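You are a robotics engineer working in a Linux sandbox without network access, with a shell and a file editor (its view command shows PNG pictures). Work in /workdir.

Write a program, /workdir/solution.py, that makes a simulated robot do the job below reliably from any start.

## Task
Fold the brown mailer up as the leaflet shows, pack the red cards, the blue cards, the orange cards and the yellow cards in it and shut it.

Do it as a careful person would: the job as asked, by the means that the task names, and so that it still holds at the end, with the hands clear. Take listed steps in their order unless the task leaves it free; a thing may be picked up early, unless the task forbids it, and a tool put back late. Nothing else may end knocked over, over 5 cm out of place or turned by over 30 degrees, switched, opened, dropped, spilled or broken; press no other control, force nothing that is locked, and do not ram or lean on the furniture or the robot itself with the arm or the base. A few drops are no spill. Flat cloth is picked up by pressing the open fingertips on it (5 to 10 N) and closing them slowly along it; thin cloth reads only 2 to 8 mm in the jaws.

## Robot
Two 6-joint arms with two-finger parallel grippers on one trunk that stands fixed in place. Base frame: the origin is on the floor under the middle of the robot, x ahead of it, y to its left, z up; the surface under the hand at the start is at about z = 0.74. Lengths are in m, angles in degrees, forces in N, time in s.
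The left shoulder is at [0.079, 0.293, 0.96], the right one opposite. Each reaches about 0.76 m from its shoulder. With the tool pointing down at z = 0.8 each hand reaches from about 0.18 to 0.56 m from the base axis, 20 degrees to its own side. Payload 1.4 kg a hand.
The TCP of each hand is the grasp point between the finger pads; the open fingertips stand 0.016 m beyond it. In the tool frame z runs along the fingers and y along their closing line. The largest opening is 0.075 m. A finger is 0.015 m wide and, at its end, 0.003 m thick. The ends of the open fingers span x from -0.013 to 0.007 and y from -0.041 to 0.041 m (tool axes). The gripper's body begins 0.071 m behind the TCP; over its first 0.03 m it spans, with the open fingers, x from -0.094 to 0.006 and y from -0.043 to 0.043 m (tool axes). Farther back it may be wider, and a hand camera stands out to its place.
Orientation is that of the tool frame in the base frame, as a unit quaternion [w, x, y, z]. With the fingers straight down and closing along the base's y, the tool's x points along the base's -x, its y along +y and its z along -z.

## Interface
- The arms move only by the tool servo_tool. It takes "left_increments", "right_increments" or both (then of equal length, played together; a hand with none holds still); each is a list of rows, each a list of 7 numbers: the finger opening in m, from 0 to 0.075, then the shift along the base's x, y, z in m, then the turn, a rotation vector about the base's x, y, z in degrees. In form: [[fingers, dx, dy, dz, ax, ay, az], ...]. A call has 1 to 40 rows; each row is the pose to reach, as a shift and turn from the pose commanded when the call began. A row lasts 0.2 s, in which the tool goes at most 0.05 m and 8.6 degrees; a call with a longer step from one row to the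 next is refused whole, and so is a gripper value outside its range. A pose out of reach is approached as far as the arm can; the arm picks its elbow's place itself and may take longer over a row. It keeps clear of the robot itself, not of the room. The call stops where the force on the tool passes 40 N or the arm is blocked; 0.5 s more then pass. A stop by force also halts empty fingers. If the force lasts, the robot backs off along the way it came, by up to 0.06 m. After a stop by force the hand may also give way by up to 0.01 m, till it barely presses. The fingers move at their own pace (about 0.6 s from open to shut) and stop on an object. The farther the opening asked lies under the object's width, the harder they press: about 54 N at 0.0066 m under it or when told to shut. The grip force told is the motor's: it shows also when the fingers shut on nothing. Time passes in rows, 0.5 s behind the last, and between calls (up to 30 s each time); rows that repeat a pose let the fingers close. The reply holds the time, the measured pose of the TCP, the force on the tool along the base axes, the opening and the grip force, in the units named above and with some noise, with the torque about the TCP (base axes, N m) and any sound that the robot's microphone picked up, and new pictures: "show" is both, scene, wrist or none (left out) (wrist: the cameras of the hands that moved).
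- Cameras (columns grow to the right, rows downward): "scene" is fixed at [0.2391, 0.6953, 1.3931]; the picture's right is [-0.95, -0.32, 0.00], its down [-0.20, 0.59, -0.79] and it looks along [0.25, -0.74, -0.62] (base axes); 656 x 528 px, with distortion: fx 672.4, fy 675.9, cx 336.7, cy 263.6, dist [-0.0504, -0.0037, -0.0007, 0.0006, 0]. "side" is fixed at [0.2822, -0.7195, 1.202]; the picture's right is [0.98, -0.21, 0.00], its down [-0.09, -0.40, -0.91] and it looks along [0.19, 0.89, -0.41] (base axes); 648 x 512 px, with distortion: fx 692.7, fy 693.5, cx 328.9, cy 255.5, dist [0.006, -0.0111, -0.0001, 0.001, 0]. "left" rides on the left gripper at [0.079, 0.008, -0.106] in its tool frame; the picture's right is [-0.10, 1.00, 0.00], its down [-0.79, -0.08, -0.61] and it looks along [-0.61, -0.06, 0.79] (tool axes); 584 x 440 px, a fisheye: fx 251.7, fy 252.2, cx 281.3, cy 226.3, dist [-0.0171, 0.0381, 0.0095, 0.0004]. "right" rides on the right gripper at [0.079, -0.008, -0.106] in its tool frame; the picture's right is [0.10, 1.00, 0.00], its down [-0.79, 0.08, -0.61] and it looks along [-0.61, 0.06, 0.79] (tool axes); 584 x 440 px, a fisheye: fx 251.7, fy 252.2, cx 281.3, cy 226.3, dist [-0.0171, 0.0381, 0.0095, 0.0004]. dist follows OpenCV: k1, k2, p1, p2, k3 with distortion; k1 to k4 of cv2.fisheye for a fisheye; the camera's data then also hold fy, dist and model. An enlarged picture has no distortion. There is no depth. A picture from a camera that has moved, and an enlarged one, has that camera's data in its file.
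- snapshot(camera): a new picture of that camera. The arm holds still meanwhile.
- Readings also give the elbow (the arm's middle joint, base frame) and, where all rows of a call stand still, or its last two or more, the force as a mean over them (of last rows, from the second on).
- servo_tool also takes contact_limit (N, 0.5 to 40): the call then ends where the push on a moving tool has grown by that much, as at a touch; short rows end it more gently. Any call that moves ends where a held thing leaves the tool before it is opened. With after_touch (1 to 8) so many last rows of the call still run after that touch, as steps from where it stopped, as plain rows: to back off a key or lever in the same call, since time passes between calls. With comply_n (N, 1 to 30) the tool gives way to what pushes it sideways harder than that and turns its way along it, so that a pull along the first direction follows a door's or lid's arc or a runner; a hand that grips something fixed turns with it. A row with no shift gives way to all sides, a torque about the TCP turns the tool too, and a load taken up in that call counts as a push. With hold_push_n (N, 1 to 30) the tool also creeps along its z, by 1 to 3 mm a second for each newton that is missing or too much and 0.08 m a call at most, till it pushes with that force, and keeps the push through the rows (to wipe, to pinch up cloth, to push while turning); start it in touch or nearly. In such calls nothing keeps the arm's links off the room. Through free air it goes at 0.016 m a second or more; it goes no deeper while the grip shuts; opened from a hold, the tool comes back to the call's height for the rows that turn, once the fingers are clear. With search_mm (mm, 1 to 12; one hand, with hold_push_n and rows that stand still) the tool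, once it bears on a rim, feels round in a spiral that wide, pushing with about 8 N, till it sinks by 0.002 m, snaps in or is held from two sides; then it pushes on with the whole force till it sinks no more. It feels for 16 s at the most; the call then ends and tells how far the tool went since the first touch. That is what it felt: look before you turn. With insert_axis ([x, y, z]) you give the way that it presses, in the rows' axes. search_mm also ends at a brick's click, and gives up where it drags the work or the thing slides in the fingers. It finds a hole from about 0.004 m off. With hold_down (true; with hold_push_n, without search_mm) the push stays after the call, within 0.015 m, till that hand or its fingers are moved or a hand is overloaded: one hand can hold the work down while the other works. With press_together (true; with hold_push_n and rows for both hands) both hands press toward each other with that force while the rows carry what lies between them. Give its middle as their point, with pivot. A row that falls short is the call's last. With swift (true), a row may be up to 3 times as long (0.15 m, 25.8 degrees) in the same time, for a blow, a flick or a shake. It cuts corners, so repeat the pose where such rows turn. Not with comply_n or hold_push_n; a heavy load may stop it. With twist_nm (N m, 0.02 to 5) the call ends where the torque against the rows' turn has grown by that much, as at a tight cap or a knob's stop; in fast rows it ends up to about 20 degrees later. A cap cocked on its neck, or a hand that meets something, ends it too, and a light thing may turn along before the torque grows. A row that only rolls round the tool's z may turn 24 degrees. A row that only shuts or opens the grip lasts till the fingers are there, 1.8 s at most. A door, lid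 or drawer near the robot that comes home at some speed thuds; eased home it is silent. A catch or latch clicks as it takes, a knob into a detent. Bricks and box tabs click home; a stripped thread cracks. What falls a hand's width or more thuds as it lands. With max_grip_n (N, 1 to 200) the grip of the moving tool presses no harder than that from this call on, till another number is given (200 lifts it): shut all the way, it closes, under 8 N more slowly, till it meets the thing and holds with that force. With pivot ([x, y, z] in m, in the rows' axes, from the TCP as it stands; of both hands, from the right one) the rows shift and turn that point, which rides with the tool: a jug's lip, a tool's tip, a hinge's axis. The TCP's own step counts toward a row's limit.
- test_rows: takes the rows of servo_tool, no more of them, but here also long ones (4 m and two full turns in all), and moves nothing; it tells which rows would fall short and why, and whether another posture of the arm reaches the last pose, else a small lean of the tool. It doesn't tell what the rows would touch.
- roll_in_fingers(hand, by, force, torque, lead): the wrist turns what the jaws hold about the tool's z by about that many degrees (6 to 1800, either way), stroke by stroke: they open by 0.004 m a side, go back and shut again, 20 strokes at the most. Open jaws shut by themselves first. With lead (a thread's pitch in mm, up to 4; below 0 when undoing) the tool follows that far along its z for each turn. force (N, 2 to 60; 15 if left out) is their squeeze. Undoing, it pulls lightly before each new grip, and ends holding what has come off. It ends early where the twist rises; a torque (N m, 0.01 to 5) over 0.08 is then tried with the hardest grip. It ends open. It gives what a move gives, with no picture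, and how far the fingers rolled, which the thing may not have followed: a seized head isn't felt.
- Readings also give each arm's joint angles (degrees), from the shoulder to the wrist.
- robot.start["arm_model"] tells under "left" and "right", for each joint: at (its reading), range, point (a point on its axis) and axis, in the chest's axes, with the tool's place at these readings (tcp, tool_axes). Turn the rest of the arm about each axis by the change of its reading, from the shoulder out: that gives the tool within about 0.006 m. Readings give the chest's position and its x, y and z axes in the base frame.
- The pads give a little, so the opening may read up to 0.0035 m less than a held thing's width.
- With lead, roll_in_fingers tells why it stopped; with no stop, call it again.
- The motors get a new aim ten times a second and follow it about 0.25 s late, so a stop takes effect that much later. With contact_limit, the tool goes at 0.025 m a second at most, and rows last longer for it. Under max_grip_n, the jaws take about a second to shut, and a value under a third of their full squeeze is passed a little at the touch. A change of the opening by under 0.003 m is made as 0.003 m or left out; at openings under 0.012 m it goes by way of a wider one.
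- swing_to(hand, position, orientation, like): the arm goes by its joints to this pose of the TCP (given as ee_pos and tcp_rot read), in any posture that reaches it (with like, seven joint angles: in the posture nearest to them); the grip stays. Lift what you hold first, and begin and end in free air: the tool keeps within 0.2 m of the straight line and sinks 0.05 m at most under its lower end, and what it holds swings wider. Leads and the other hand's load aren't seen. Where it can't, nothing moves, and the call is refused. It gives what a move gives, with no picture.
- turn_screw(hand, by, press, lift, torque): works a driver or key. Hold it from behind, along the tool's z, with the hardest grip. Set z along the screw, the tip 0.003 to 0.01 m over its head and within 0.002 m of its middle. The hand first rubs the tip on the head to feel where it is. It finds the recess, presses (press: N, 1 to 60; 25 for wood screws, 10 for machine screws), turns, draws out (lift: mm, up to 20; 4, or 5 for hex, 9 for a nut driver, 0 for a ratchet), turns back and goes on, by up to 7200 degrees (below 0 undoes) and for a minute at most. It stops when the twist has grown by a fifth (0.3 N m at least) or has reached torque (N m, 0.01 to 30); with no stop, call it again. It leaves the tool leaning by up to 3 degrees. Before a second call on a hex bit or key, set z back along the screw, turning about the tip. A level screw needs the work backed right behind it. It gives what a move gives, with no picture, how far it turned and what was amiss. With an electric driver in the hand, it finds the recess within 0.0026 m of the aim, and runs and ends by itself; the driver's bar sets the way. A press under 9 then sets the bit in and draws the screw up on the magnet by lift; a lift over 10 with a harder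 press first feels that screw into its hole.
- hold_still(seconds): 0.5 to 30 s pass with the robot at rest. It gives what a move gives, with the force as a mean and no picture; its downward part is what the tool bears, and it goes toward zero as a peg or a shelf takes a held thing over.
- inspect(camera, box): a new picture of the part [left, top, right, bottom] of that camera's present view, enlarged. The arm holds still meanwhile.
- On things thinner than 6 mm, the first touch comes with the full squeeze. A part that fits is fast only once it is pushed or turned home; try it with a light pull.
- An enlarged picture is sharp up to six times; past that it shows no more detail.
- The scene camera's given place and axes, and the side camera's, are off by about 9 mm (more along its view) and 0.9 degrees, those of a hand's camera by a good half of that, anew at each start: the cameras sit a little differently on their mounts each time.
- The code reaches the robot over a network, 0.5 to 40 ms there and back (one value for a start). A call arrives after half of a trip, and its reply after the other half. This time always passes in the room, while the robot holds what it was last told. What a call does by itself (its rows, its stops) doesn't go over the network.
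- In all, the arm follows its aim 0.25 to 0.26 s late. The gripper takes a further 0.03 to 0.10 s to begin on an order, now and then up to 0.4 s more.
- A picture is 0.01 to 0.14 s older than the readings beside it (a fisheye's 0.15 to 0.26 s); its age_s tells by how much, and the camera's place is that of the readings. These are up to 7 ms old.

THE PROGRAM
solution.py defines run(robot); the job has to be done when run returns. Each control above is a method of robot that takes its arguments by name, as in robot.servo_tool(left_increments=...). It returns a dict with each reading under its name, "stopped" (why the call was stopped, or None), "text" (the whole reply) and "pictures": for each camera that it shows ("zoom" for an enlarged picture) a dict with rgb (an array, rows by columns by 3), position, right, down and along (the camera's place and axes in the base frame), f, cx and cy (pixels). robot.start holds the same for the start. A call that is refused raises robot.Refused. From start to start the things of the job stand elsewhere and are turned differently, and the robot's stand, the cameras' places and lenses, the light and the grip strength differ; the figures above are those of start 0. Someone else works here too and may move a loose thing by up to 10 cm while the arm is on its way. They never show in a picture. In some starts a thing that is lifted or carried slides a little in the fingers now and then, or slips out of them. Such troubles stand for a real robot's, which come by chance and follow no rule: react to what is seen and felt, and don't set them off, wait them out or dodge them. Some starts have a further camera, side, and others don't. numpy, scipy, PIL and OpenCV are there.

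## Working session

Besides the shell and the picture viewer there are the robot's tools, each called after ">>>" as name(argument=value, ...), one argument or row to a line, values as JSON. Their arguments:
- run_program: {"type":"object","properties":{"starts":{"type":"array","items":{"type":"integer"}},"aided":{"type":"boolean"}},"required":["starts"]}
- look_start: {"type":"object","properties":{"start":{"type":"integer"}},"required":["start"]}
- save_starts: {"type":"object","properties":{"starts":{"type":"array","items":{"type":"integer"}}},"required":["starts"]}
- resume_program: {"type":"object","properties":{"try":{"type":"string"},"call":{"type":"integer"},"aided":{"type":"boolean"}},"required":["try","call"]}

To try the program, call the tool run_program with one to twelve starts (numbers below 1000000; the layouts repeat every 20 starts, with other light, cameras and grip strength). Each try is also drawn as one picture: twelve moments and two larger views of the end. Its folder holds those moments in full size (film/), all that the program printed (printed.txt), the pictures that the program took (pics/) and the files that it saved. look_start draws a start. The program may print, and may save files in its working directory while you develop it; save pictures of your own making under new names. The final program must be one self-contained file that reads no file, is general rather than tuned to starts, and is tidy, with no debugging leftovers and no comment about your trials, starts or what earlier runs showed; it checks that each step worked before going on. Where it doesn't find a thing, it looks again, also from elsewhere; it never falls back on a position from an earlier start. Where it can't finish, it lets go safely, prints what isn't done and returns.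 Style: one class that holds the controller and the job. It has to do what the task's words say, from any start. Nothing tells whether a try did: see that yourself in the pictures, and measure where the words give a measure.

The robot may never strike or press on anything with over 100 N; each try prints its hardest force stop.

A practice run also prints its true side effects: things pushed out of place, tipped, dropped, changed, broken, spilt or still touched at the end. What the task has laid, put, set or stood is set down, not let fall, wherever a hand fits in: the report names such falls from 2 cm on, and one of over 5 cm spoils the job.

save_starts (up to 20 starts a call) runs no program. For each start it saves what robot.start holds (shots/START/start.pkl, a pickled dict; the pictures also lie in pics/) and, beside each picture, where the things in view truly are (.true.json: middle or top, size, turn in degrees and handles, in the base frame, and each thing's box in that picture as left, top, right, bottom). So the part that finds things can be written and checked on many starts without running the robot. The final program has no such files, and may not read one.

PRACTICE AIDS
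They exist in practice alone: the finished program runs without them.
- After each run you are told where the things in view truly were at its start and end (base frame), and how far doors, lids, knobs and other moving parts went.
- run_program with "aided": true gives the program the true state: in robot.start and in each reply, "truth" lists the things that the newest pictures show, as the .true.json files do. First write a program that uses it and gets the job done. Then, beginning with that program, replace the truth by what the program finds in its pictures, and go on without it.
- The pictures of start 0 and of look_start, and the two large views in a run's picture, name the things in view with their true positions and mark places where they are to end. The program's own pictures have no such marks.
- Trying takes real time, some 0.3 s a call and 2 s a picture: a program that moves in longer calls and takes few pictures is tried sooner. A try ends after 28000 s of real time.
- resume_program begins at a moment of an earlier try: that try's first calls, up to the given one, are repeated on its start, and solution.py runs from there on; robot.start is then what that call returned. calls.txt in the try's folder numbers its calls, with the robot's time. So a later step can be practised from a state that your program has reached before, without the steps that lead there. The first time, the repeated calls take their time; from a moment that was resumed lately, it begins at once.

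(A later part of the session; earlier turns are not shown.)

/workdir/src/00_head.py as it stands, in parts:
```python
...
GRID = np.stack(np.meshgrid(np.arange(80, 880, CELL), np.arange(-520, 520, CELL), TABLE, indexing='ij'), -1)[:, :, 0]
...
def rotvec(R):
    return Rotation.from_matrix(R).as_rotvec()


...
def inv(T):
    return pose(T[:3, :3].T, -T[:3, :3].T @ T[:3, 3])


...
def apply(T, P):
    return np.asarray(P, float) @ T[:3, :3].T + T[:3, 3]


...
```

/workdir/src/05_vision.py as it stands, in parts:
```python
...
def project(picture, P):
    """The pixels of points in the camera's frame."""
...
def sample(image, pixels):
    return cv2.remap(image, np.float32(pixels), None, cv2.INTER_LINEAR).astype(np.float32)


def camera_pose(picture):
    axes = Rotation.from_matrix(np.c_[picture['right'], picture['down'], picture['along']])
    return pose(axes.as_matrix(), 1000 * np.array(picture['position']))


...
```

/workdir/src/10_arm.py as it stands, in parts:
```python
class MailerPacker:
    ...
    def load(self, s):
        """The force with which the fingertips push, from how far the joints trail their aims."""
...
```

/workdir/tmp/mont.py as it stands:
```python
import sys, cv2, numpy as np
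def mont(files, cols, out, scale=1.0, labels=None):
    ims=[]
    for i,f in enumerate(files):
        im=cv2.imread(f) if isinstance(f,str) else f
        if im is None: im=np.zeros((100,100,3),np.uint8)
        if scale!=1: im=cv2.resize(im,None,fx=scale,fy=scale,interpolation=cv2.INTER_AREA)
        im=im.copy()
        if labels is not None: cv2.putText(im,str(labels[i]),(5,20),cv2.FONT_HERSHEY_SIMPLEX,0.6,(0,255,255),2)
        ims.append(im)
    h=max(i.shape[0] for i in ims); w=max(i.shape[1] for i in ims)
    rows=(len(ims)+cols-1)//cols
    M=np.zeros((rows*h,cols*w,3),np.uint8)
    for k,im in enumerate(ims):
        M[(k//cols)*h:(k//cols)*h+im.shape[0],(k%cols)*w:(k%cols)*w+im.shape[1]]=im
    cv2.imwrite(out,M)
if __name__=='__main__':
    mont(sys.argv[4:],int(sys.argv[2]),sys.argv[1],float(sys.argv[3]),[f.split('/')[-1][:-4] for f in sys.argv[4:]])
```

```bash
cd /workdir && cat src/90_dev.py b.sh dev/mock2.py; cat tmp/off.py; cat tmp/pk.py; cat src/x1.txt | head -30
```

```text
import pickle, json, time, os
np.set_printoptions(precision=1, suppress=True, linewidth=170)
MOCK = False
CFG = json.load(open('/workdir/src/cfg.json'))
NAMES = {'front wall': 'front', 'back wall': 'back', 'lid': 'lid', 'tuck flap': 'flap', 'lid flap': 'flap', 'flap': 'flap'}
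for _s in HAND:
    for _a, _b in (('back ear', 'back ear'), ('front ear', 'front ear'), ('outer wall', 'outer'), ('wall top', 'top'), ('inner wall', 'inner'), ('lid wing', 'wing')):
        NAMES[HAND[_s] + ' ' + _a] = (_b, _s)
def short(n): return n if isinstance(n, str) else ''.join(w[0] for w in n[0].split()) + 'LR'[n[1] < 0]
class Proxy:
    def __init__(s, robot): s._r = robot; s.n = 0; s.start = robot.start; s.Refused = robot.Refused
    def __getattr__(s, name):
        f = getattr(s._r, name)
        def g(**kw):
            s.n += 1; r = f(**kw)
            odd = [l for l in r['text'].split('\n') if name == 'servo_tool' and not l.startswith(('t:', 'left_', 'right_', 'chest', 'left joints allow', 'right joints allow', 'stops so far'))]
            if odd: print('NOTE', s.n, [o[:230] for o in odd])
            if name == 'hold_still' and hasattr(s, 'job'): s.job.reading = r
            return r
        return g
class Dev(MailerPacker):
    def dev_hook(self, *a): pass
    def log(self, tag, data):
        if not MOCK: pickle.dump(data, open('log_%03d_%s.pkl' % (self.robot.n, tag), 'wb'))
    def set_gauge(self):
        if MOCK or not CFG.get('truth', 1): return
        self.peek(None); self.gauge = self.box @ inv(self.true_box); D = inv(self.true_box) @ self.box
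        print('gauge', D[:3, 3], '%.1f' % np.degrees(rotvec(D[:3, :3])[2]), 'near', self.near[:2, 3])
    def calibrate(self):
        if MOCK: self.tour(); return []
        return super().calibrate()
    def survey(self, views):
        if MOCK:
            self.__dict__.update(pickle.load(open('/workdir/tmp/maps/%d.pkl' % self.robot._r.tag, 'rb'))); self.station = self.near; self.ground[GRID[..., 0] < 175] = 125; return
        super().survey(views); self.set_gauge()
        self.log('map', {k: getattr(self, k) for k in ('table', 'ground', 'near', 'far', 'packs', 'box')})
    def find_packs(self, views, colours=COLOURS):
        return True if MOCK else super().find_packs(views, colours)
    def view(self, s):
        return View(None, None, None, None) if MOCK else super().view(s)
    def holds_pack(self, s): return MOCK or super().holds_pack(s)
    def look(self, *creases, hands=HAND):
        if MOCK: return self.park(*hands)
        super().look(*creases, hands=hands)
        if not CFG.get('truth', 1):
            return print('#%d look %.2f' % (self.robot.n, self.share), self.box[:2, 3], '%.1f' % np.degrees(rotvec(self.box[:3, :3])[2]), ' '.join('%s %.0f' % (short(k), self.angles[k]) for k in creases))
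        box, angles, packs = self.box, dict(self.angles), dict(self.packs); self.peek(None)
        for k in angles:
            if k not in self.fresh and (k in creases or k in ('back', 'lid')): self.measure(k, True)
        D = inv(self.gauge @ self.true_box) @ box; T = self.true_angles
        print('#%d look %.2f at' % (self.robot.n, self.share), box[:2, 3].round(), '%.0f' % np.degrees(rotvec(box[:3, :3])[2]), 'err', D[:2, 3], '%.1f' % np.degrees(rotvec(D[:3, :3])[2]),
              ' '.join('%s %.0f(%+.0f)' % (short(k), T.get(k, 0), angles[k] - T.get(k, 0)) for k in angles if k in creases or abs(angles[k] - T.get(k, 0)) > 4))
        self.log('truth', (self.gauge @ self.true_box, dict(T), set(self.fresh), {c: self.seen.get(c + ' cards') for c in COLOURS}, self.gauge))
        if CFG.get('truth', 1) == 2: self.box = self.gauge @ self.true_box; self.angles = {k: T.get(k, 0) for k in angles}
    def note(self, *a): print(*[np.round(x, 1) if isinstance(x, (float, np.ndarray)) else x for x in a])
    def zoom(self, cam, half=190, at=(30, 0, 45)):
        p = self.first['pictures'][cam]
        C = pose(np.stack([p['right'], p['down'], p['along']], 1), 1000 * np.array(p['position']))
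        P = apply(inv(C) @ self.box, at); u = P[:2] / P[2] * p['f'] + [p['cx'], p['cy']]; r = half * p['f'] / P[2]; h, w = p['rgb'].shape[:2]
        out = self.robot.inspect(camera=cam, box=[int(max(0, u[0] - r)), int(max(0, u[1] - r * .8)), int(min(w, u[0] + r)), int(min(h, u[1] + r * .8))])
        if not MOCK: cv2.imwrite('z%d.jpg' % self.robot.n, out['pictures']['zoom']['rgb'][..., ::-1])
        return out
    def peek(self, tag, half=230, at=(50, 0, 45), cams=('scene', 'side')):
        if MOCK or not CFG.get('truth', 1): return
        A, seen = {}, {}
        for cam in cams:
            if cam not in self.first['pictures']: continue
            for t in self.zoom(cam, half, at).get('truth') or []:
                seen[t['name']] = t
                if 'now' in t: A[NAMES.get(t['name'][13:], t['name'])] = t['now']
        self.fresh = A; self.true_angles = {**getattr(self, 'true_angles', {}), **A}; self.seen = {**getattr(self, 'seen', {}), **seen}
        m = seen.get('brown mailer'); where = ''
        if m:
            self.true_box = self.box_of(seen); D = inv(self.box) @ self.gauge @ self.true_box
            where = 'off %s %.1f tilt %s' % (D[:2, 3], np.degrees(rotvec(D[:3, :3])[2]), m['tilt'])
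        old = getattr(self, 'told', {}); self.told = dict(self.true_angles)
        if tag: print('#%d t%.0f %s:' % (self.robot.n, self.reading['t'], tag), ' '.join('%s %.0f' % (short(k), v) for k, v in sorted(A.items(), key=lambda kv: short(kv[0])) if abs(v - old.get(k, 0)) > 2), where)
    def measure(self, name, quiet=False):
        if MOCK: return self.angles.get(name, 45)
        c = apply(panel_poses({**self.true_angles, **self.angles})[name], [*PANELS[name].outline.mean(0), 0])
        for cam in ('side', 'scene'):
            if cam not in self.first['pictures']: continue
            A = {NAMES.get(t['name'][13:], t['name']): t['now'] for t in self.zoom(cam, 70, c).get('truth') or [] if 'now' in t}
            self.true_angles.update(A)
            if name in A:
                if not quiet: print('   ', short(name), A[name], end=' ')
                return A[name]
        print('    (%s unseen)' % short(name), end=' '); self.true_angles[name] = self.angles.get(name, 0)
        return self.true_angles[name]
    def box_of(self, seen):
        m = seen['brown mailer']; P, Q = [[0, 0]], [m['centre'][:2]]
        for n, t in seen.items():
            k = NAMES.get(n[13:])
            if k and 'pivot' in t:
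                pn = PANELS[k]; T = panel_poses(self.true_angles)[pn.parent]
                if pn.parent == 'base' or (pn.parent in ('back', ) and abs(self.true_angles.get('back', 0)) < 1 and k == 'lid') or k[0] == 'top': P.append(apply(T, pn.point)[:2]); Q.append(t['pivot'][:2])
        P, Q = np.array(P, float), 1000 * np.array(Q); yaw = np.radians(m['yaw'] + 90)
        if len(P) > 2:
            p, q = P - P.mean(0), Q - Q.mean(0); y2 = np.arctan2((p[:, 0] * q[:, 1] - p[:, 1] * q[:, 0]).sum(), (p * q).sum()); yaw += np.clip(y2 - yaw, -0.009, 0.009)
        R = rot(yaw * W); return pose(R, [*(Q.mean(0) - R[:2, :2] @ P.mean(0)), 741.5])
    def checkpoint(self, name):
        if MOCK: return
        pickle.dump(({k: ({s: tuple(w) for s, w in v.items()} if k == 'goal' else v) for k, v in self.__dict__.items() if k not in ('robot', 'dev_hook')}, self.robot.n), open('ck_%s.pkl' % name, 'wb'))
        print('== checkpoint', name, 'call', self.robot.n)
def run(robot):
    robot = Proxy(robot)
    if CFG.get('resume'):
        job = Dev.__new__(Dev); d, robot.n = pickle.load(open('/workdir/runs/%s/ck_%s.pkl' % tuple(CFG['resume']), 'rb')); job.__dict__.update(d); job.robot = robot; job.reading = robot.start; job.goal = {s: Way(*w) for s, w in job.goal.items()}
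        if not hasattr(job, 'drive'): job.drive = {s: (job.joints(s), 0) for s in HAND}
    else:
        job = Dev(robot); job.first = robot.start; job.true_angles = {}
        job.gauge = np.eye(4)
        if MOCK: job.box = job.box_of({t['name']: t for t in robot.start['truth']})
        job.log('start', robot.start)
    env = dict(globals(), j=job); robot.job = job
    for i, step in enumerate(CFG['steps']):
        if step.startswith('@'): job.checkpoint(step[1:])
        else:
            try: exec(step, env)
            except Setback as e: print('SETBACK', step, e, file=__import__('sys').stderr if MOCK else None); break
    print('END t %.0f' % job.reading['t'])
#!/bin/bash
# usage: b.sh 'json cfg'
cd /workdir/src && echo "$1" > cfg.json && cat [0-8]*.py 90_dev.py > ../solution.py && python3 -m py_compile ../solution.py
"""usage: mock2.py start[,start..] [-v] ; dry-runs solution.py (dev build) without physics"""
import sys,io,contextlib,os,pickle,json
G={'__name__':'sol'}; exec(compile(open('/workdir/solution.py').read(),'solution.py','exec'),G); globals().update({k:v for k,v in G.items() if k!='__name__'})
G['DRIVE_GIVE'][:]=0; G['MOCK']=True
SP=np.array([(0,.09,0,-.118,.018),(0,.04,0,-.125,.007),(0,-.044,0,-.105,.028),(0,-.044,0,-.135,.028),(0,-.003,.038,-.085,.01),(0,-.003,-.038,-.085,.01),(0,-.078,.035,-.088,.01),(0,-.078,-.035,-.088,.01),(0,-.088,0,-.066,.01),(0,-.002,.02,-.06,.009),(0,-.002,-.02,-.06,.009),(0,-.003,0,.008,.007),(0,-.01,0,-.02,.013),(0,-.03,0,-.05,.02),(0,-.085,0,-.11,.013),
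 (1,0,0,-.03,.028),(2,.04,0,-.07,.028),(2,.07,0,-.07,.03),(2,.04,0,-.03,.028),(2,0,0,0,.036),(3,0,0,-.06,.03),(3,0,0,-.12,.03),(3,0,0,-.18,.03)])*[1,1000,1000,1000,1000]
def frame(z,x):
    z=unit(z); x=np.asarray(x,float); x=unit(x-z*(x@z)); return np.stack([x,np.cross(z,x),z],1)
def spheres(k,s,q,g=0):
    T,P,Ax=k.chain(s,q)
    if s<0: Ax=Ax*np.array([1,1,1,1,-1,-1])[:,None]
    F=[T,pose(frame(-Ax[5],-Ax[4]),P[5]),pose(frame(np.cross(Ax[4],Ax[3]),Ax[4]),P[3]),pose(frame(P[3]-P[2],Ax[3]),P[3])]
    return np.array([apply(F[int(p[0])],p[1:4]+np.array([0,(np.sign(p[2]) if i in (9,10) else 0)*g/2,0])) for i,p in enumerate(SP)])
def d_body(c):
    dx=c[:,0]-157; dz=np.maximum(790-c[:,2],c[:,2]-852); d=np.hypot(np.maximum(dx,0),np.maximum(dz,0))+np.minimum(np.maximum(dx,dz),0)-SP[:,4]; return d.min(),int(d.argmin())
def d_arms(a,b):
    d=np.linalg.norm(a[:,None]-b,axis=-1)-SP[:,4,None]-SP[:,4]; return d.min(),tuple(map(int,np.unravel_index(d.argmin(),d.shape)))
def d_table(c):
    d=c[:,2]-SP[:,4]-740; d[11:13]=1000; return d.min(),int(d.argmin())
import functools
@functools.lru_cache(200)
def hand_points(g):
    """points with radii, tool frame"""
    F=finger_points(g).reshape(4,-1,7,3)[:,::3].reshape(-1,3)
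    B=np.array([(x,y,z) for x in np.linspace(-94,6,9) for y in np.linspace(-41,41,8) for z in (-64,-74,-84) if abs(y)>40 or x in(-94,6) or z==-64])
    R=np.array([(x,k*(g/2+23),-60) for x in np.linspace(-92,3,8) for k in (1,-1)])
    P=np.vstack([F,B,R]); P=np.c_[P,np.zeros(len(P))]
    return np.vstack([P,SP[[0,2,3,14],1:],[(x,0,-124,6) for x in range(0,90,10)],[(-44,0,z,30) for z in (-160,-185)]])
def poly_dist(outline,Q):
    a=outline; d=np.roll(outline,-1,0)-a; t=np.clip(((Q[:,None,:2]-a)*d).sum(-1)/((d*d).sum(-1)+1e-9),0,1)
    e=np.linalg.norm(Q[:,None,:2]-a-t[...,None]*d,axis=-1).min(1); e[inside(outline,Q)]=0
    return np.hypot(e,Q[:,2])-1.5
def clearance(T,g,angles,skip=(),tipfree=0):
    H=hand_points(round(g)); H=H[H[:,2]<16-tipfree+.01]; P=apply(T,H[:,:3]); best=(99,None)
    for n,X in panel_poses(angles).items():
        if n is None or n in skip or abs(X[2,2]-1)<1e-3 and abs(X[2,3])<1: continue
        Q=apply(inv(X),P); near=np.abs(Q[:,2])-H[:,3]<best[0]
        if not near.any(): continue
        d=poly_dist(PANELS[n].outline,Q[near])-H[near,3]; i=d.argmin()
        if d[i]<best[0]: best=(d[i],(n,tuple(H[near][i,:3].round().astype(int).tolist())))
    return best
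def d_panels(job,T,g): return clearance(inv(job.box)@T,g,job.angles)
class Mock:
    class Refused(Exception): pass
    def __init__(m,start,tag=''):
        m.start=start; m.k=MailerPacker(m); m.q={s:m.k.joints(s) for s in HAND}; m.T={s:m.k.read_pose(s) for s in HAND}; m.g={s:start[HAND[s]+'_grip_width'] for s in HAND}; m.t=0; m.n=0; m.tag=tag; m.bad=[]; m.held={}
    def reply(m):
        r=dict(stopped=None,text='t: 0',t=round(m.t,1),pictures=dict(m.start['pictures'],zoom=m.start['pictures']['scene']),truth=[])
        for s,h in HAND.items():
            T=m.T[s] if s not in m.held else m.held[s]; q=Rotation.from_matrix(T[:3,:3]).as_quat(); r[h+'_ee_pos']=(T[:3,3]/1000).tolist(); r[h+'_tcp_rot']=[q[3],*q[:3]]; r[h+'_wrist_force']=[0,0,0]; r[h+'_grip_width']=.066 if abs(m.g[s]-.02)<1e-6 else m.g[s]; r[h+'_finger_force']=0
            r[h+'_joint angles']=list(np.insert(np.degrees(m.q[s]),2,0))
        return r
    def servo_tool(m,**kw):
        m.n+=1; R={s:kw[h+'_increments'] for s,h in HAND.items() if h+'_increments' in kw}; T0=dict(m.T); worst={}
        def note(k,v,x):
            if k not in worst or v<worst[k][0]: worst[k]=(round(float(v)),x)
        f=sys._getframe()
        while f and f.f_code.co_name!='move': f=f.f_back
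        job,speed=(f.f_locals['self'],f.f_locals['speed']) if f else (None,0)
        pushing={s:any(np.abs(w.push).max()>0 for w in f.f_locals['paths'][s]) for s in R} if f else {}
        for s in R:
            m.held.pop(s,None)
            if f and np.abs(job.goal[s].push).max()>0: m.held[s]=job.goal[s].pose
        N=len(next(iter(R.values())))
        for i in range(N):
            m.t+=0.2
            for s,rows in R.items():
                r=rows[i]; m.g[s]=r[0]; m.T[s]=pose(rot(np.radians(r[4:]))@T0[s][:3,:3],T0[s][:3,3]+1000*np.array(r[1:4])); m.q[s],ok=m.k.solve(s,m.T[s],m.q[s]); lim=m.k.arm[s]['range']; mg=np.degrees(np.minimum(m.q[s]-lim[:,0],lim[:,1]-m.q[s]))
                mg[2]-=13
                if not ok or mg.min()<5: note('ik '+HAND[s],mg.min() if ok else -99,('%d/%d'%(i,N),'j%d'%(mg.argmin()+1)))
            c={s:spheres(m.k,s,m.q[s],1000*m.g[s]) for s in HAND}
            for s in R:
                for n,f in (('body',d_body),('table',d_table)):
                    d,j=f(c[s])
                    if d<(28 if n=='body' else -999 if pushing.get(s) else 5): note(n+' '+HAND[s],d,('%d/%d'%(i,N),j))
            for s in R:
                if speed>=100 and not pushing[s]:
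                    d,j=d_panels(job,m.T[s],1000*m.g[s])
                    if d<4: note('card '+HAND[s],d,('%d/%d'%(i,N),j))
            d,j=d_arms(c[1],c[-1])
            for s,Th in m.held.items():
                if s not in R:
                    d2,j2=d_arms(spheres(m.k,s,m.k.solve(s,Th,m.q[s])[0],1000*m.g[s]),c[-s])
                    if d2<d: d,j=d2,j2+('held',)
            if d<22: note('arms',d,('%d/%d'%(i,N),j))
        m.t+=0.5
        if worst:
            f=sys._getframe(); where=[]
            while f:
                if f.f_code.co_filename=='solution.py' and f.f_code.co_name not in('g','play','move','run'): where.append('%s:%d'%(f.f_code.co_name,f.f_lineno))
                f=f.f_back
            m.bad.append(worst); print('!!',m.tag,'call',m.n,where[::-1],worst,file=sys.stderr)
        return m.reply()
    def other(m,**kw): m.n+=1; return m.reply()
    snapshot=inspect=hold_still=test_rows=other
def load(n):
    import glob
    st=pickle.load(open('/workdir/shots/%d/start.pkl'%n,'rb')); T={}
    for f in glob.glob('/workdir/shots/%d/pics/*.true.json'%n):
        d=json.load(open(f))
        for t in (d if isinstance(d,list) else d.get('things',d)): T[t['name']]=t
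    st['truth']=list(T.values()); return st
if __name__=='__main__':
    os.chdir('/workdir/tmp'); G['CFG'].pop('resume',None); G['CFG'].pop('cal',None); G['CFG']['steps']=G['CFG'].get('before',[])+G['CFG']['steps']
    for n in (range(20) if sys.argv[1]=='all' else map(int,sys.argv[1].split(','))):
        m=Mock(load(n),n)
        with contextlib.redirect_stdout(io.StringIO()) as o: G['run'](m)
        if '-v' in sys.argv: print(o.getvalue())
    print('dry run done: %d calls %.0f s'%(m.n,m.t))
import sys,glob,types,time; ARGS=sys.argv[1:]; sys.argv=['x']; sys.path.insert(0,'/workdir/dev')
import pickle
exec(''.join(open(f).read() for f in sorted(glob.glob('/workdir/src/[0-8]*.py'))))
np.set_printoptions(precision=1,suppress=True,linewidth=170)
sys.path.insert(0,'/workdir/tmp'); from mont import mont
def truth_of(n):
    import json; T={}
    for f in glob.glob('/workdir/shots/%d/pics/*.true.json'%(n%20)):
        d=json.load(open(f))
        for t in (d if isinstance(d,list) else d.get('things',d)): T[t['name']]=t
    return T
class Off(MailerPacker):
    def note(s,*a): pass
    def log(s,*a): pass
    def tour(s): return [(h,q,View(p,materials(p['rgb']),None,(0.7,0.2))) for h,q,p in s.shots]
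def offline(d):
    st=pickle.load(open(glob.glob(d+'/log_*_start.pkl')[0],'rb')); j=Off(types.SimpleNamespace(start=st)); j.shots=pickle.load(open(glob.glob(d+'/log_*_tour.pkl')[0],'rb'))
    j.n=int(d.split('start')[-1]); j.T=truth_of(j.n); m=j.T['brown mailer']; j.true=pose(turn(W,m['yaw']+90),[*1000*np.array(m['centre'][:2]),741.5]); return j
"""pk.py run cols scale call... : montage of the zooms taken at these call numbers"""
import sys,glob; sys.path.insert(0,'/workdir/tmp'); from mont import mont
run=glob.glob('/workdir/runs/%s*'%sys.argv[1])[0]
C=list(map(int,sys.argv[4:])); mont([run+'/z%d.jpg'%c for c in C],int(sys.argv[2]),'/workdir/tmp/m1.png',float(sys.argv[3]),C)
self=j; s=LEFT
def on_top(down):
    return self.way((24, s * 76, 55), lean(s, 59, 8), 42, TIP - s * V * 21, -down * W)._replace(at=TIP - s * V * 21 - 12 * W)
def astride(v, w, down=0.0, gap=0.0):
    grip = 94.8 - v + gap
    return self.way((-18, s * v, w), lean(s, 0, 34), grip, TIP - s * V * grip / 2, -down * W)
def show(tag):
    self.note(self.tip(s, TIP - s * V * self.opening(s) / 2), self.load(s), self.opening(-s), self.reading['right_finger_force'], self.heard)
    self.peek(tag, half=130, at=(0, s * 60, 50),cams=('side',))
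self.move({-s: astride(85.8, 20)._replace(grip=0)}, speed=100, rest=5, max_grip_n=40)
show('hard')
self.move({-s: self.goal[-s]}, speed=100, rest=3, max_grip_n=4)
show('soft')
for force in (12,16,20,24,28):
    self.move({s: on_top(force)}, speed=40, rest=3)
    show('press %d' % force)
    if self.heard: break
if not self.heard:
    self.move({-s: self.goal[-s]._replace(grip=13)}, speed=100, rest=3, max_grip_n=40); show('open')
self.checkpoint('home')
self.move({-s: self.goal[-s]}, speed=100, max_grip_n=200)
self.release_side(s)
j.locate()
j.checkpoint('side2')
```

```bash
cd /workdir && cat tmp/w8.py; cat src/cfg.json; ls tmp/*.png | head -30
```

```text
exec(open('/workdir/tmp/off.py').read())
tiles=[]
for n in range(20):
    M=pickle.load(open('/workdir/tmp/maps/%d.pkl'%n,'rb')); x,y=M['near'][:2,3]
    zones=footprint([[(a, y + b) for a in span for b in v] for span, v in (((200, 470), (-230,230)), ((355, 425), (-265,265)), ((200, 520), (-160,160)),((200,x+330),(-160,0)),((200,800),(-125,125)))])
    im=np.uint8(np.stack([np.minimum(M['ground']*2,255),100*M['table']+40*zones,255*footprint([pack_corners(T) for T in M['packs'].values()])+60*footprint(panel_corners(M['box'],{}))],-1))[::-1,::-1][10:,25:-5]; tiles.append(cv2.resize(im,None,fx=1.3,fy=1.3,interpolation=0))
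mont(tiles,5,'/workdir/tmp/m1.png',labels=range(20))
{"steps":["j.survey(0)","j.park(1,-1)","j.arrange()","print(\"--\");j.box=j.station=j.far;j.angles=dict(BUILT);j.look()","j.pack_all()"]}
tmp/lay.png
tmp/m1.png
tmp/m2.png
tmp/r1.png
tmp/r2.png
```

```bash
cd /workdir && python3 tmp/w8.py && python3 - <<'E'
exec(open('/workdir/tmp/off.py').read())
for n in range(20):
    M=pickle.load(open('/workdir/tmp/maps/%d.pkl'%n,'rb'))
    t=GRID[M['table']]
    print(n,'box',M['box'][:2,3].round(),'%.0f'%np.degrees(rotvec(M['box'][:3,:3])[2]),'near',M['near'][:2,3].round(),'tab y %d..%d x0 %d'%(t[:,1].min(),t[:,1].max(),t[:,0].min()),' '.join('%s(%d,%d,%d)'%(c[0],*T[:2,3],(np.degrees(rotvec(T[:3,:3])[2])+90)%180-90) for c,T in M['packs'].items()))
E
```

```text
0 box [287. -13.] 23 near [275. -13.] tab y -520..328 x0 172 r(472,252,-46) b(505,-167,28) o(602,172,7) y(603,-81,-78)
1 box [230.  -0.] -17 near [275.  -0.] tab y -520..280 x0 120 r(446,152,-63) b(446,-246,82) o(555,211,25) y(533,-223,-24)
2 box [369. -36.] -13 near [275. -36.] tab y -520..228 x0 220 r(499,140,-90) b(459,-262,-71) o(571,119,-69) y(593,-269,16)
3 box [303. -45.] -8 near [275. -45.] tab y -520..228 x0 172 r(448,149,81) b(426,-285,52) o(575,106,-34) y(560,-302,-69)
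4 box [323. -71.] 15 near [275. -55.] tab y -520..276 x0 120 r(392,205,61) b(552,-226,-70) o(581,177,53) y(477,-230,-90)
5 box [296.   5.] 2 near [275.   5.] tab y -520..276 x0 172 r(421,218,-89) b(458,-214,-38) o(586,201,-48) y(581,-212,37)
6 box [275.  29.] -3 near [275.  29.] tab y -520..328 x0 120 r(435,255,88) b(390,-210,12) o(548,232,10) y(532,-204,0)
7 box [251.  -1.] -6 near [275.  -1.] tab y -520..328 x0 120 r(397,191,41) b(539,-239,-79) o(536,184,-60) y(403,-216,-4)
8 box [303.  28.] -4 near [275.  28.] tab y -520..328 x0 120 r(372,279,-9) b(430,-209,87) o(527,233,-2) y(503,-177,67)
9 box [263. -31.] 14 near [275. -31.] tab y -520..276 x0 120 r(623,177,56) b(399,-230,-90) o(440,196,2) y(471,-219,-86)
10 box [265.  74.] 2 near [275.  70.] tab y -520..376 x0 120 r(388,308,68) b(381,-149,78) o(500,298,-50) y(553,-80,-78)
11 box [397.  70.] 12 near [315.  70.] tab y -520..376 x0 272 r(483,324,30) b(544,-142,72) o(629,314,14) y(688,-86,-17)
12 box [414.  23.] 10 near [315.  23.] tab y -520..376 x0 272 r(701,286,-62) b(578,-150,-48) o(571,296,-43) y(674,-137,-46)
13 box [257.  38.] 2 near [275.  38.] tab y -520..328 x0 120 r(448,262,-64) b(540,-140,75) o(552,206,83) y(422,-175,-69)
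14 box [387. -12.] -1 near [275. -12.] tab y -520..276 x0 220 r(493,213,-90) b(595,-200,-87) o(585,191,-80) y(673,-243,73)
15 box [250. 132.] -2 near [275.  70.] tab y -520..376 x0 136 r(406,288,-89) b(439,-102,-62) o(519,301,64) y(584,-144,82)
16 box [299. -17.] 16 near [275. -17.] tab y -520..228 x0 172 r(415,184,13) b(430,-307,-22) o(685,132,50) y(593,-160,39)
17 box [425.  50.] 26 near [304.  50.] tab y -520..384 x0 264 r(537,321,-6) b(608,-113,-80) o(702,321,0) y(729,-101,85)
18 box [ 344. -147.] -2 near [275. -55.] tab y -520..176 x0 196 r(503,77,-74) b(467,-340,44) o(645,-9,-19) y(611,-333,84)
19 box [326.  60.] -23 near [275.  60.] tab y -520..328 x0 172 r(569,189,-18) b(342,-214,13) o(704,225,15) y(568,-185,-62)
```

View /workdir/tmp/m1.png

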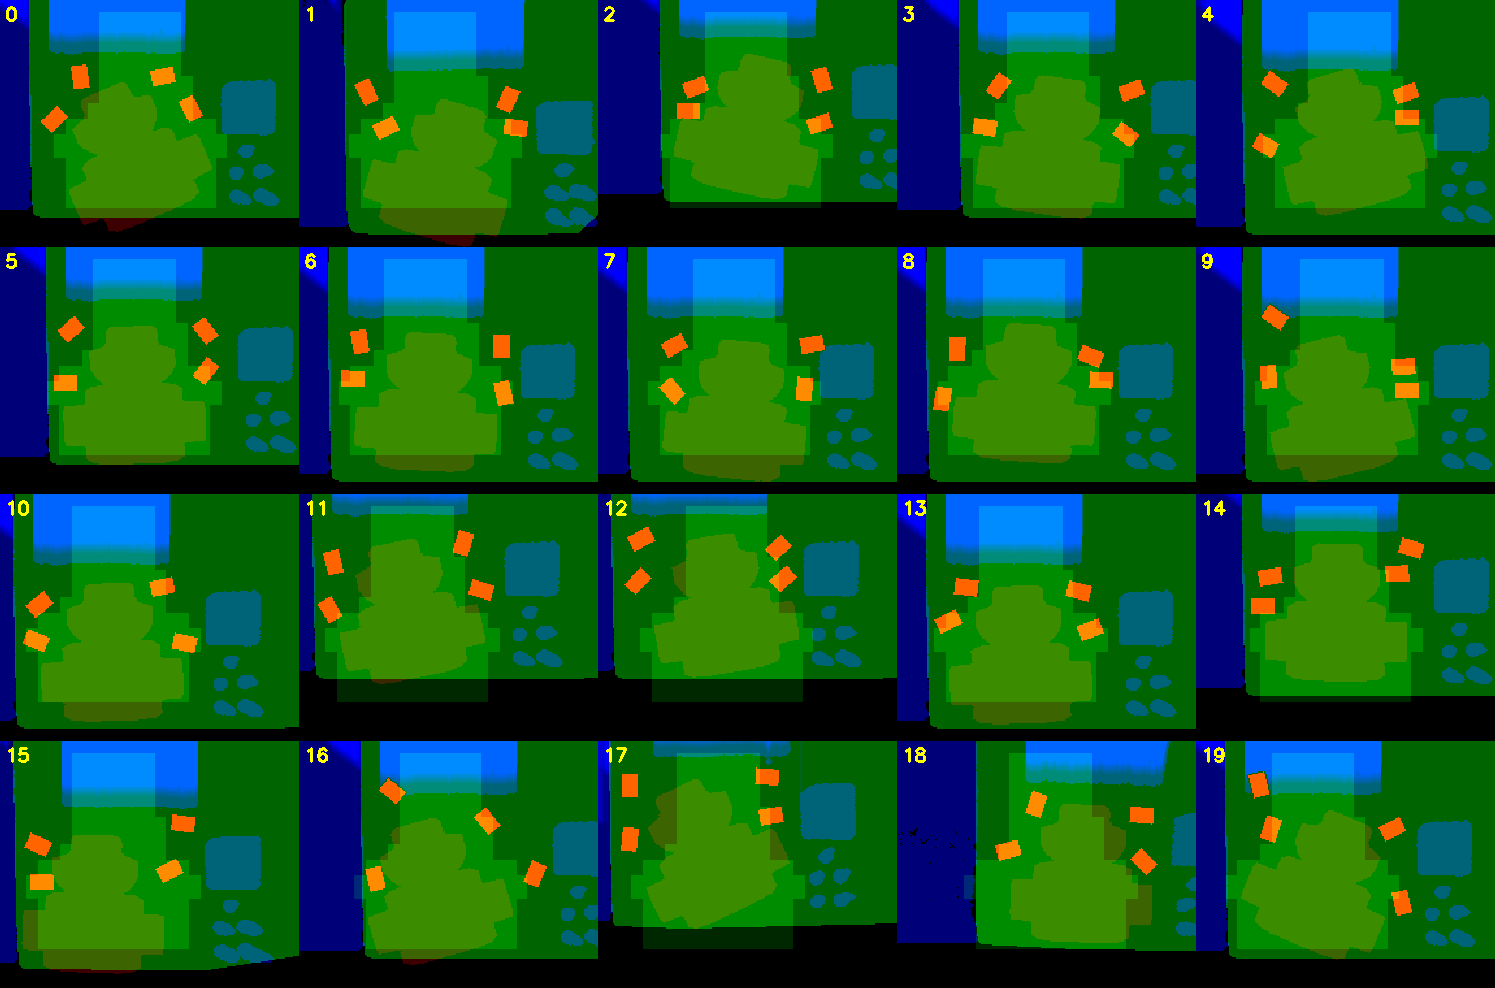

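```bash
cd /workdir && python3 - <<'E'
import sys; sys.path.insert(0,'tmp')
from mont import mont
mont(['shots/16/pics/000_scene.png','shots/16/pics/000_left.png','shots/1/pics/000_scene.png','shots/1/pics/000_left.png'],2,'tmp/m1.png',1.0)
E
ls shots/16/pics shots/1/pics
```

```text
shots/1/pics:
000_left.json
000_left.png
000_left.true.json
000_right.json
000_right.png
000_right.true.json
000_scene.json
000_scene.png
000_scene.true.json
000_side.json
000_side.png
000_side.true.json

shots/16/pics:
000_left.json
000_left.png
000_left.true.json
000_right.json
000_right.png
000_right.true.json
000_scene.json
000_scene.png
000_scene.true.json
000_side.json
000_side.png
000_side.true.json
```

View /workdir/tmp/m1.png

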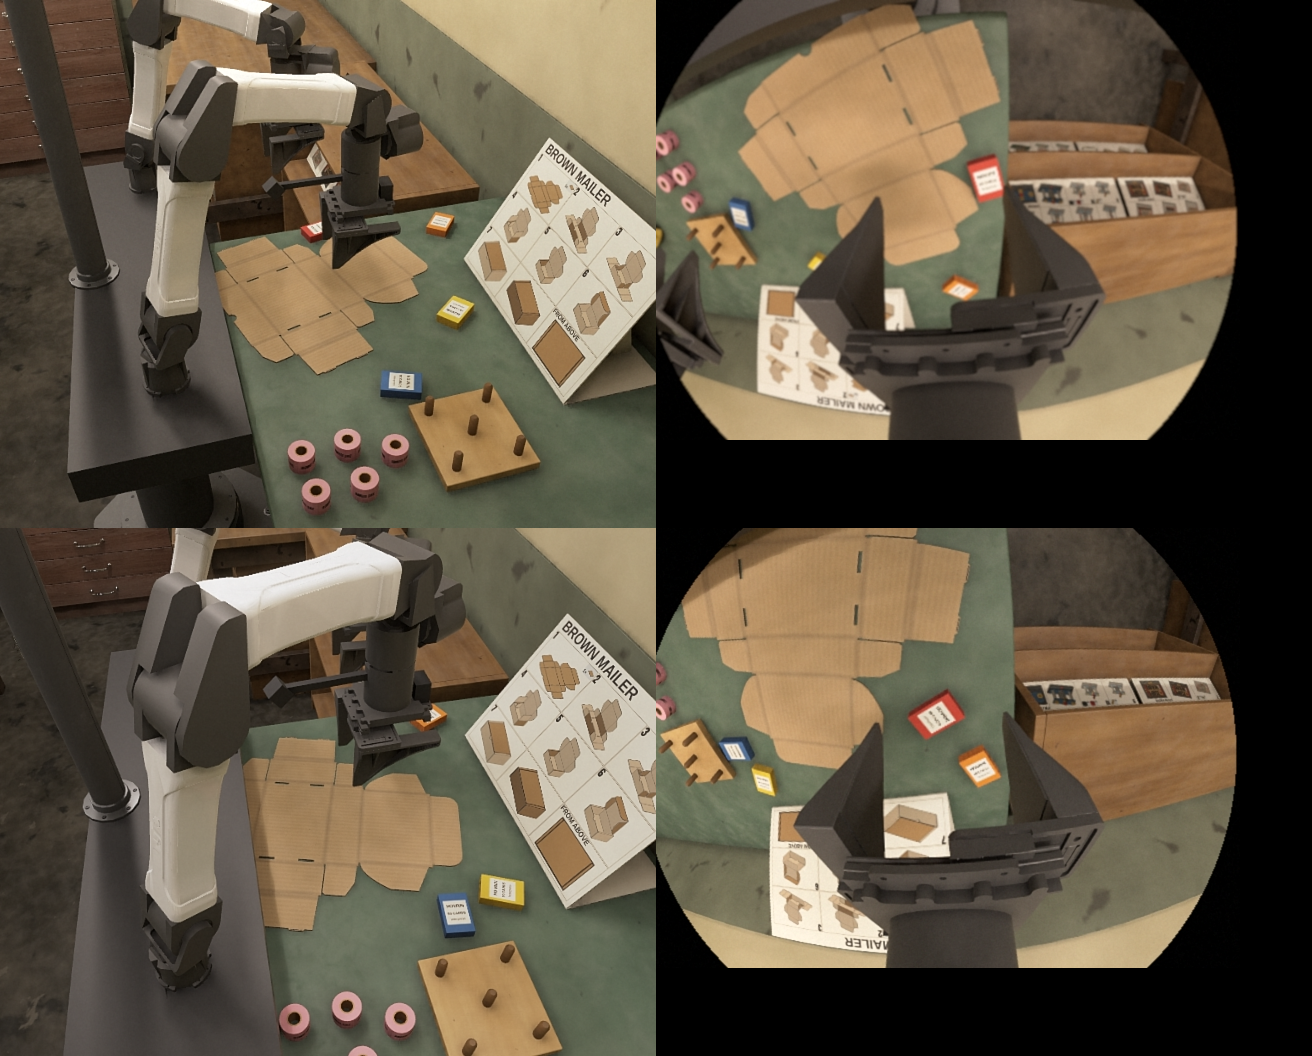

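```bash
cd /workdir && python3 - <<'E'
exec(open('/workdir/tmp/off.py').read())
st=pickle.load(open('shots/16/start.pkl','rb'))
tiles=[]
G=np.stack(np.meshgrid(np.arange(800,250,-2.),np.arange(650,150,-2.),0,indexing='ij'),-1)[:,:,0]
for z in (660,700,740):
    ims=[]
    for c in ('scene','left'):
        p=st['pictures'][c]; ims.append(sample(p['rgb'],project(p,apply(inv(camera_pose(p)),G+z*W))))
    g=[cv2.cvtColor(np.uint8(i),cv2.COLOR_RGB2GRAY) for i in ims]
    tiles.append(cv2.resize(np.stack([g[0],g[1],g[1]],-1),None,fx=1.8,fy=1.8))
mont(tiles,3,'/workdir/tmp/m1.png',labels=[660,700,740])
E
```

```text
(no output)
```

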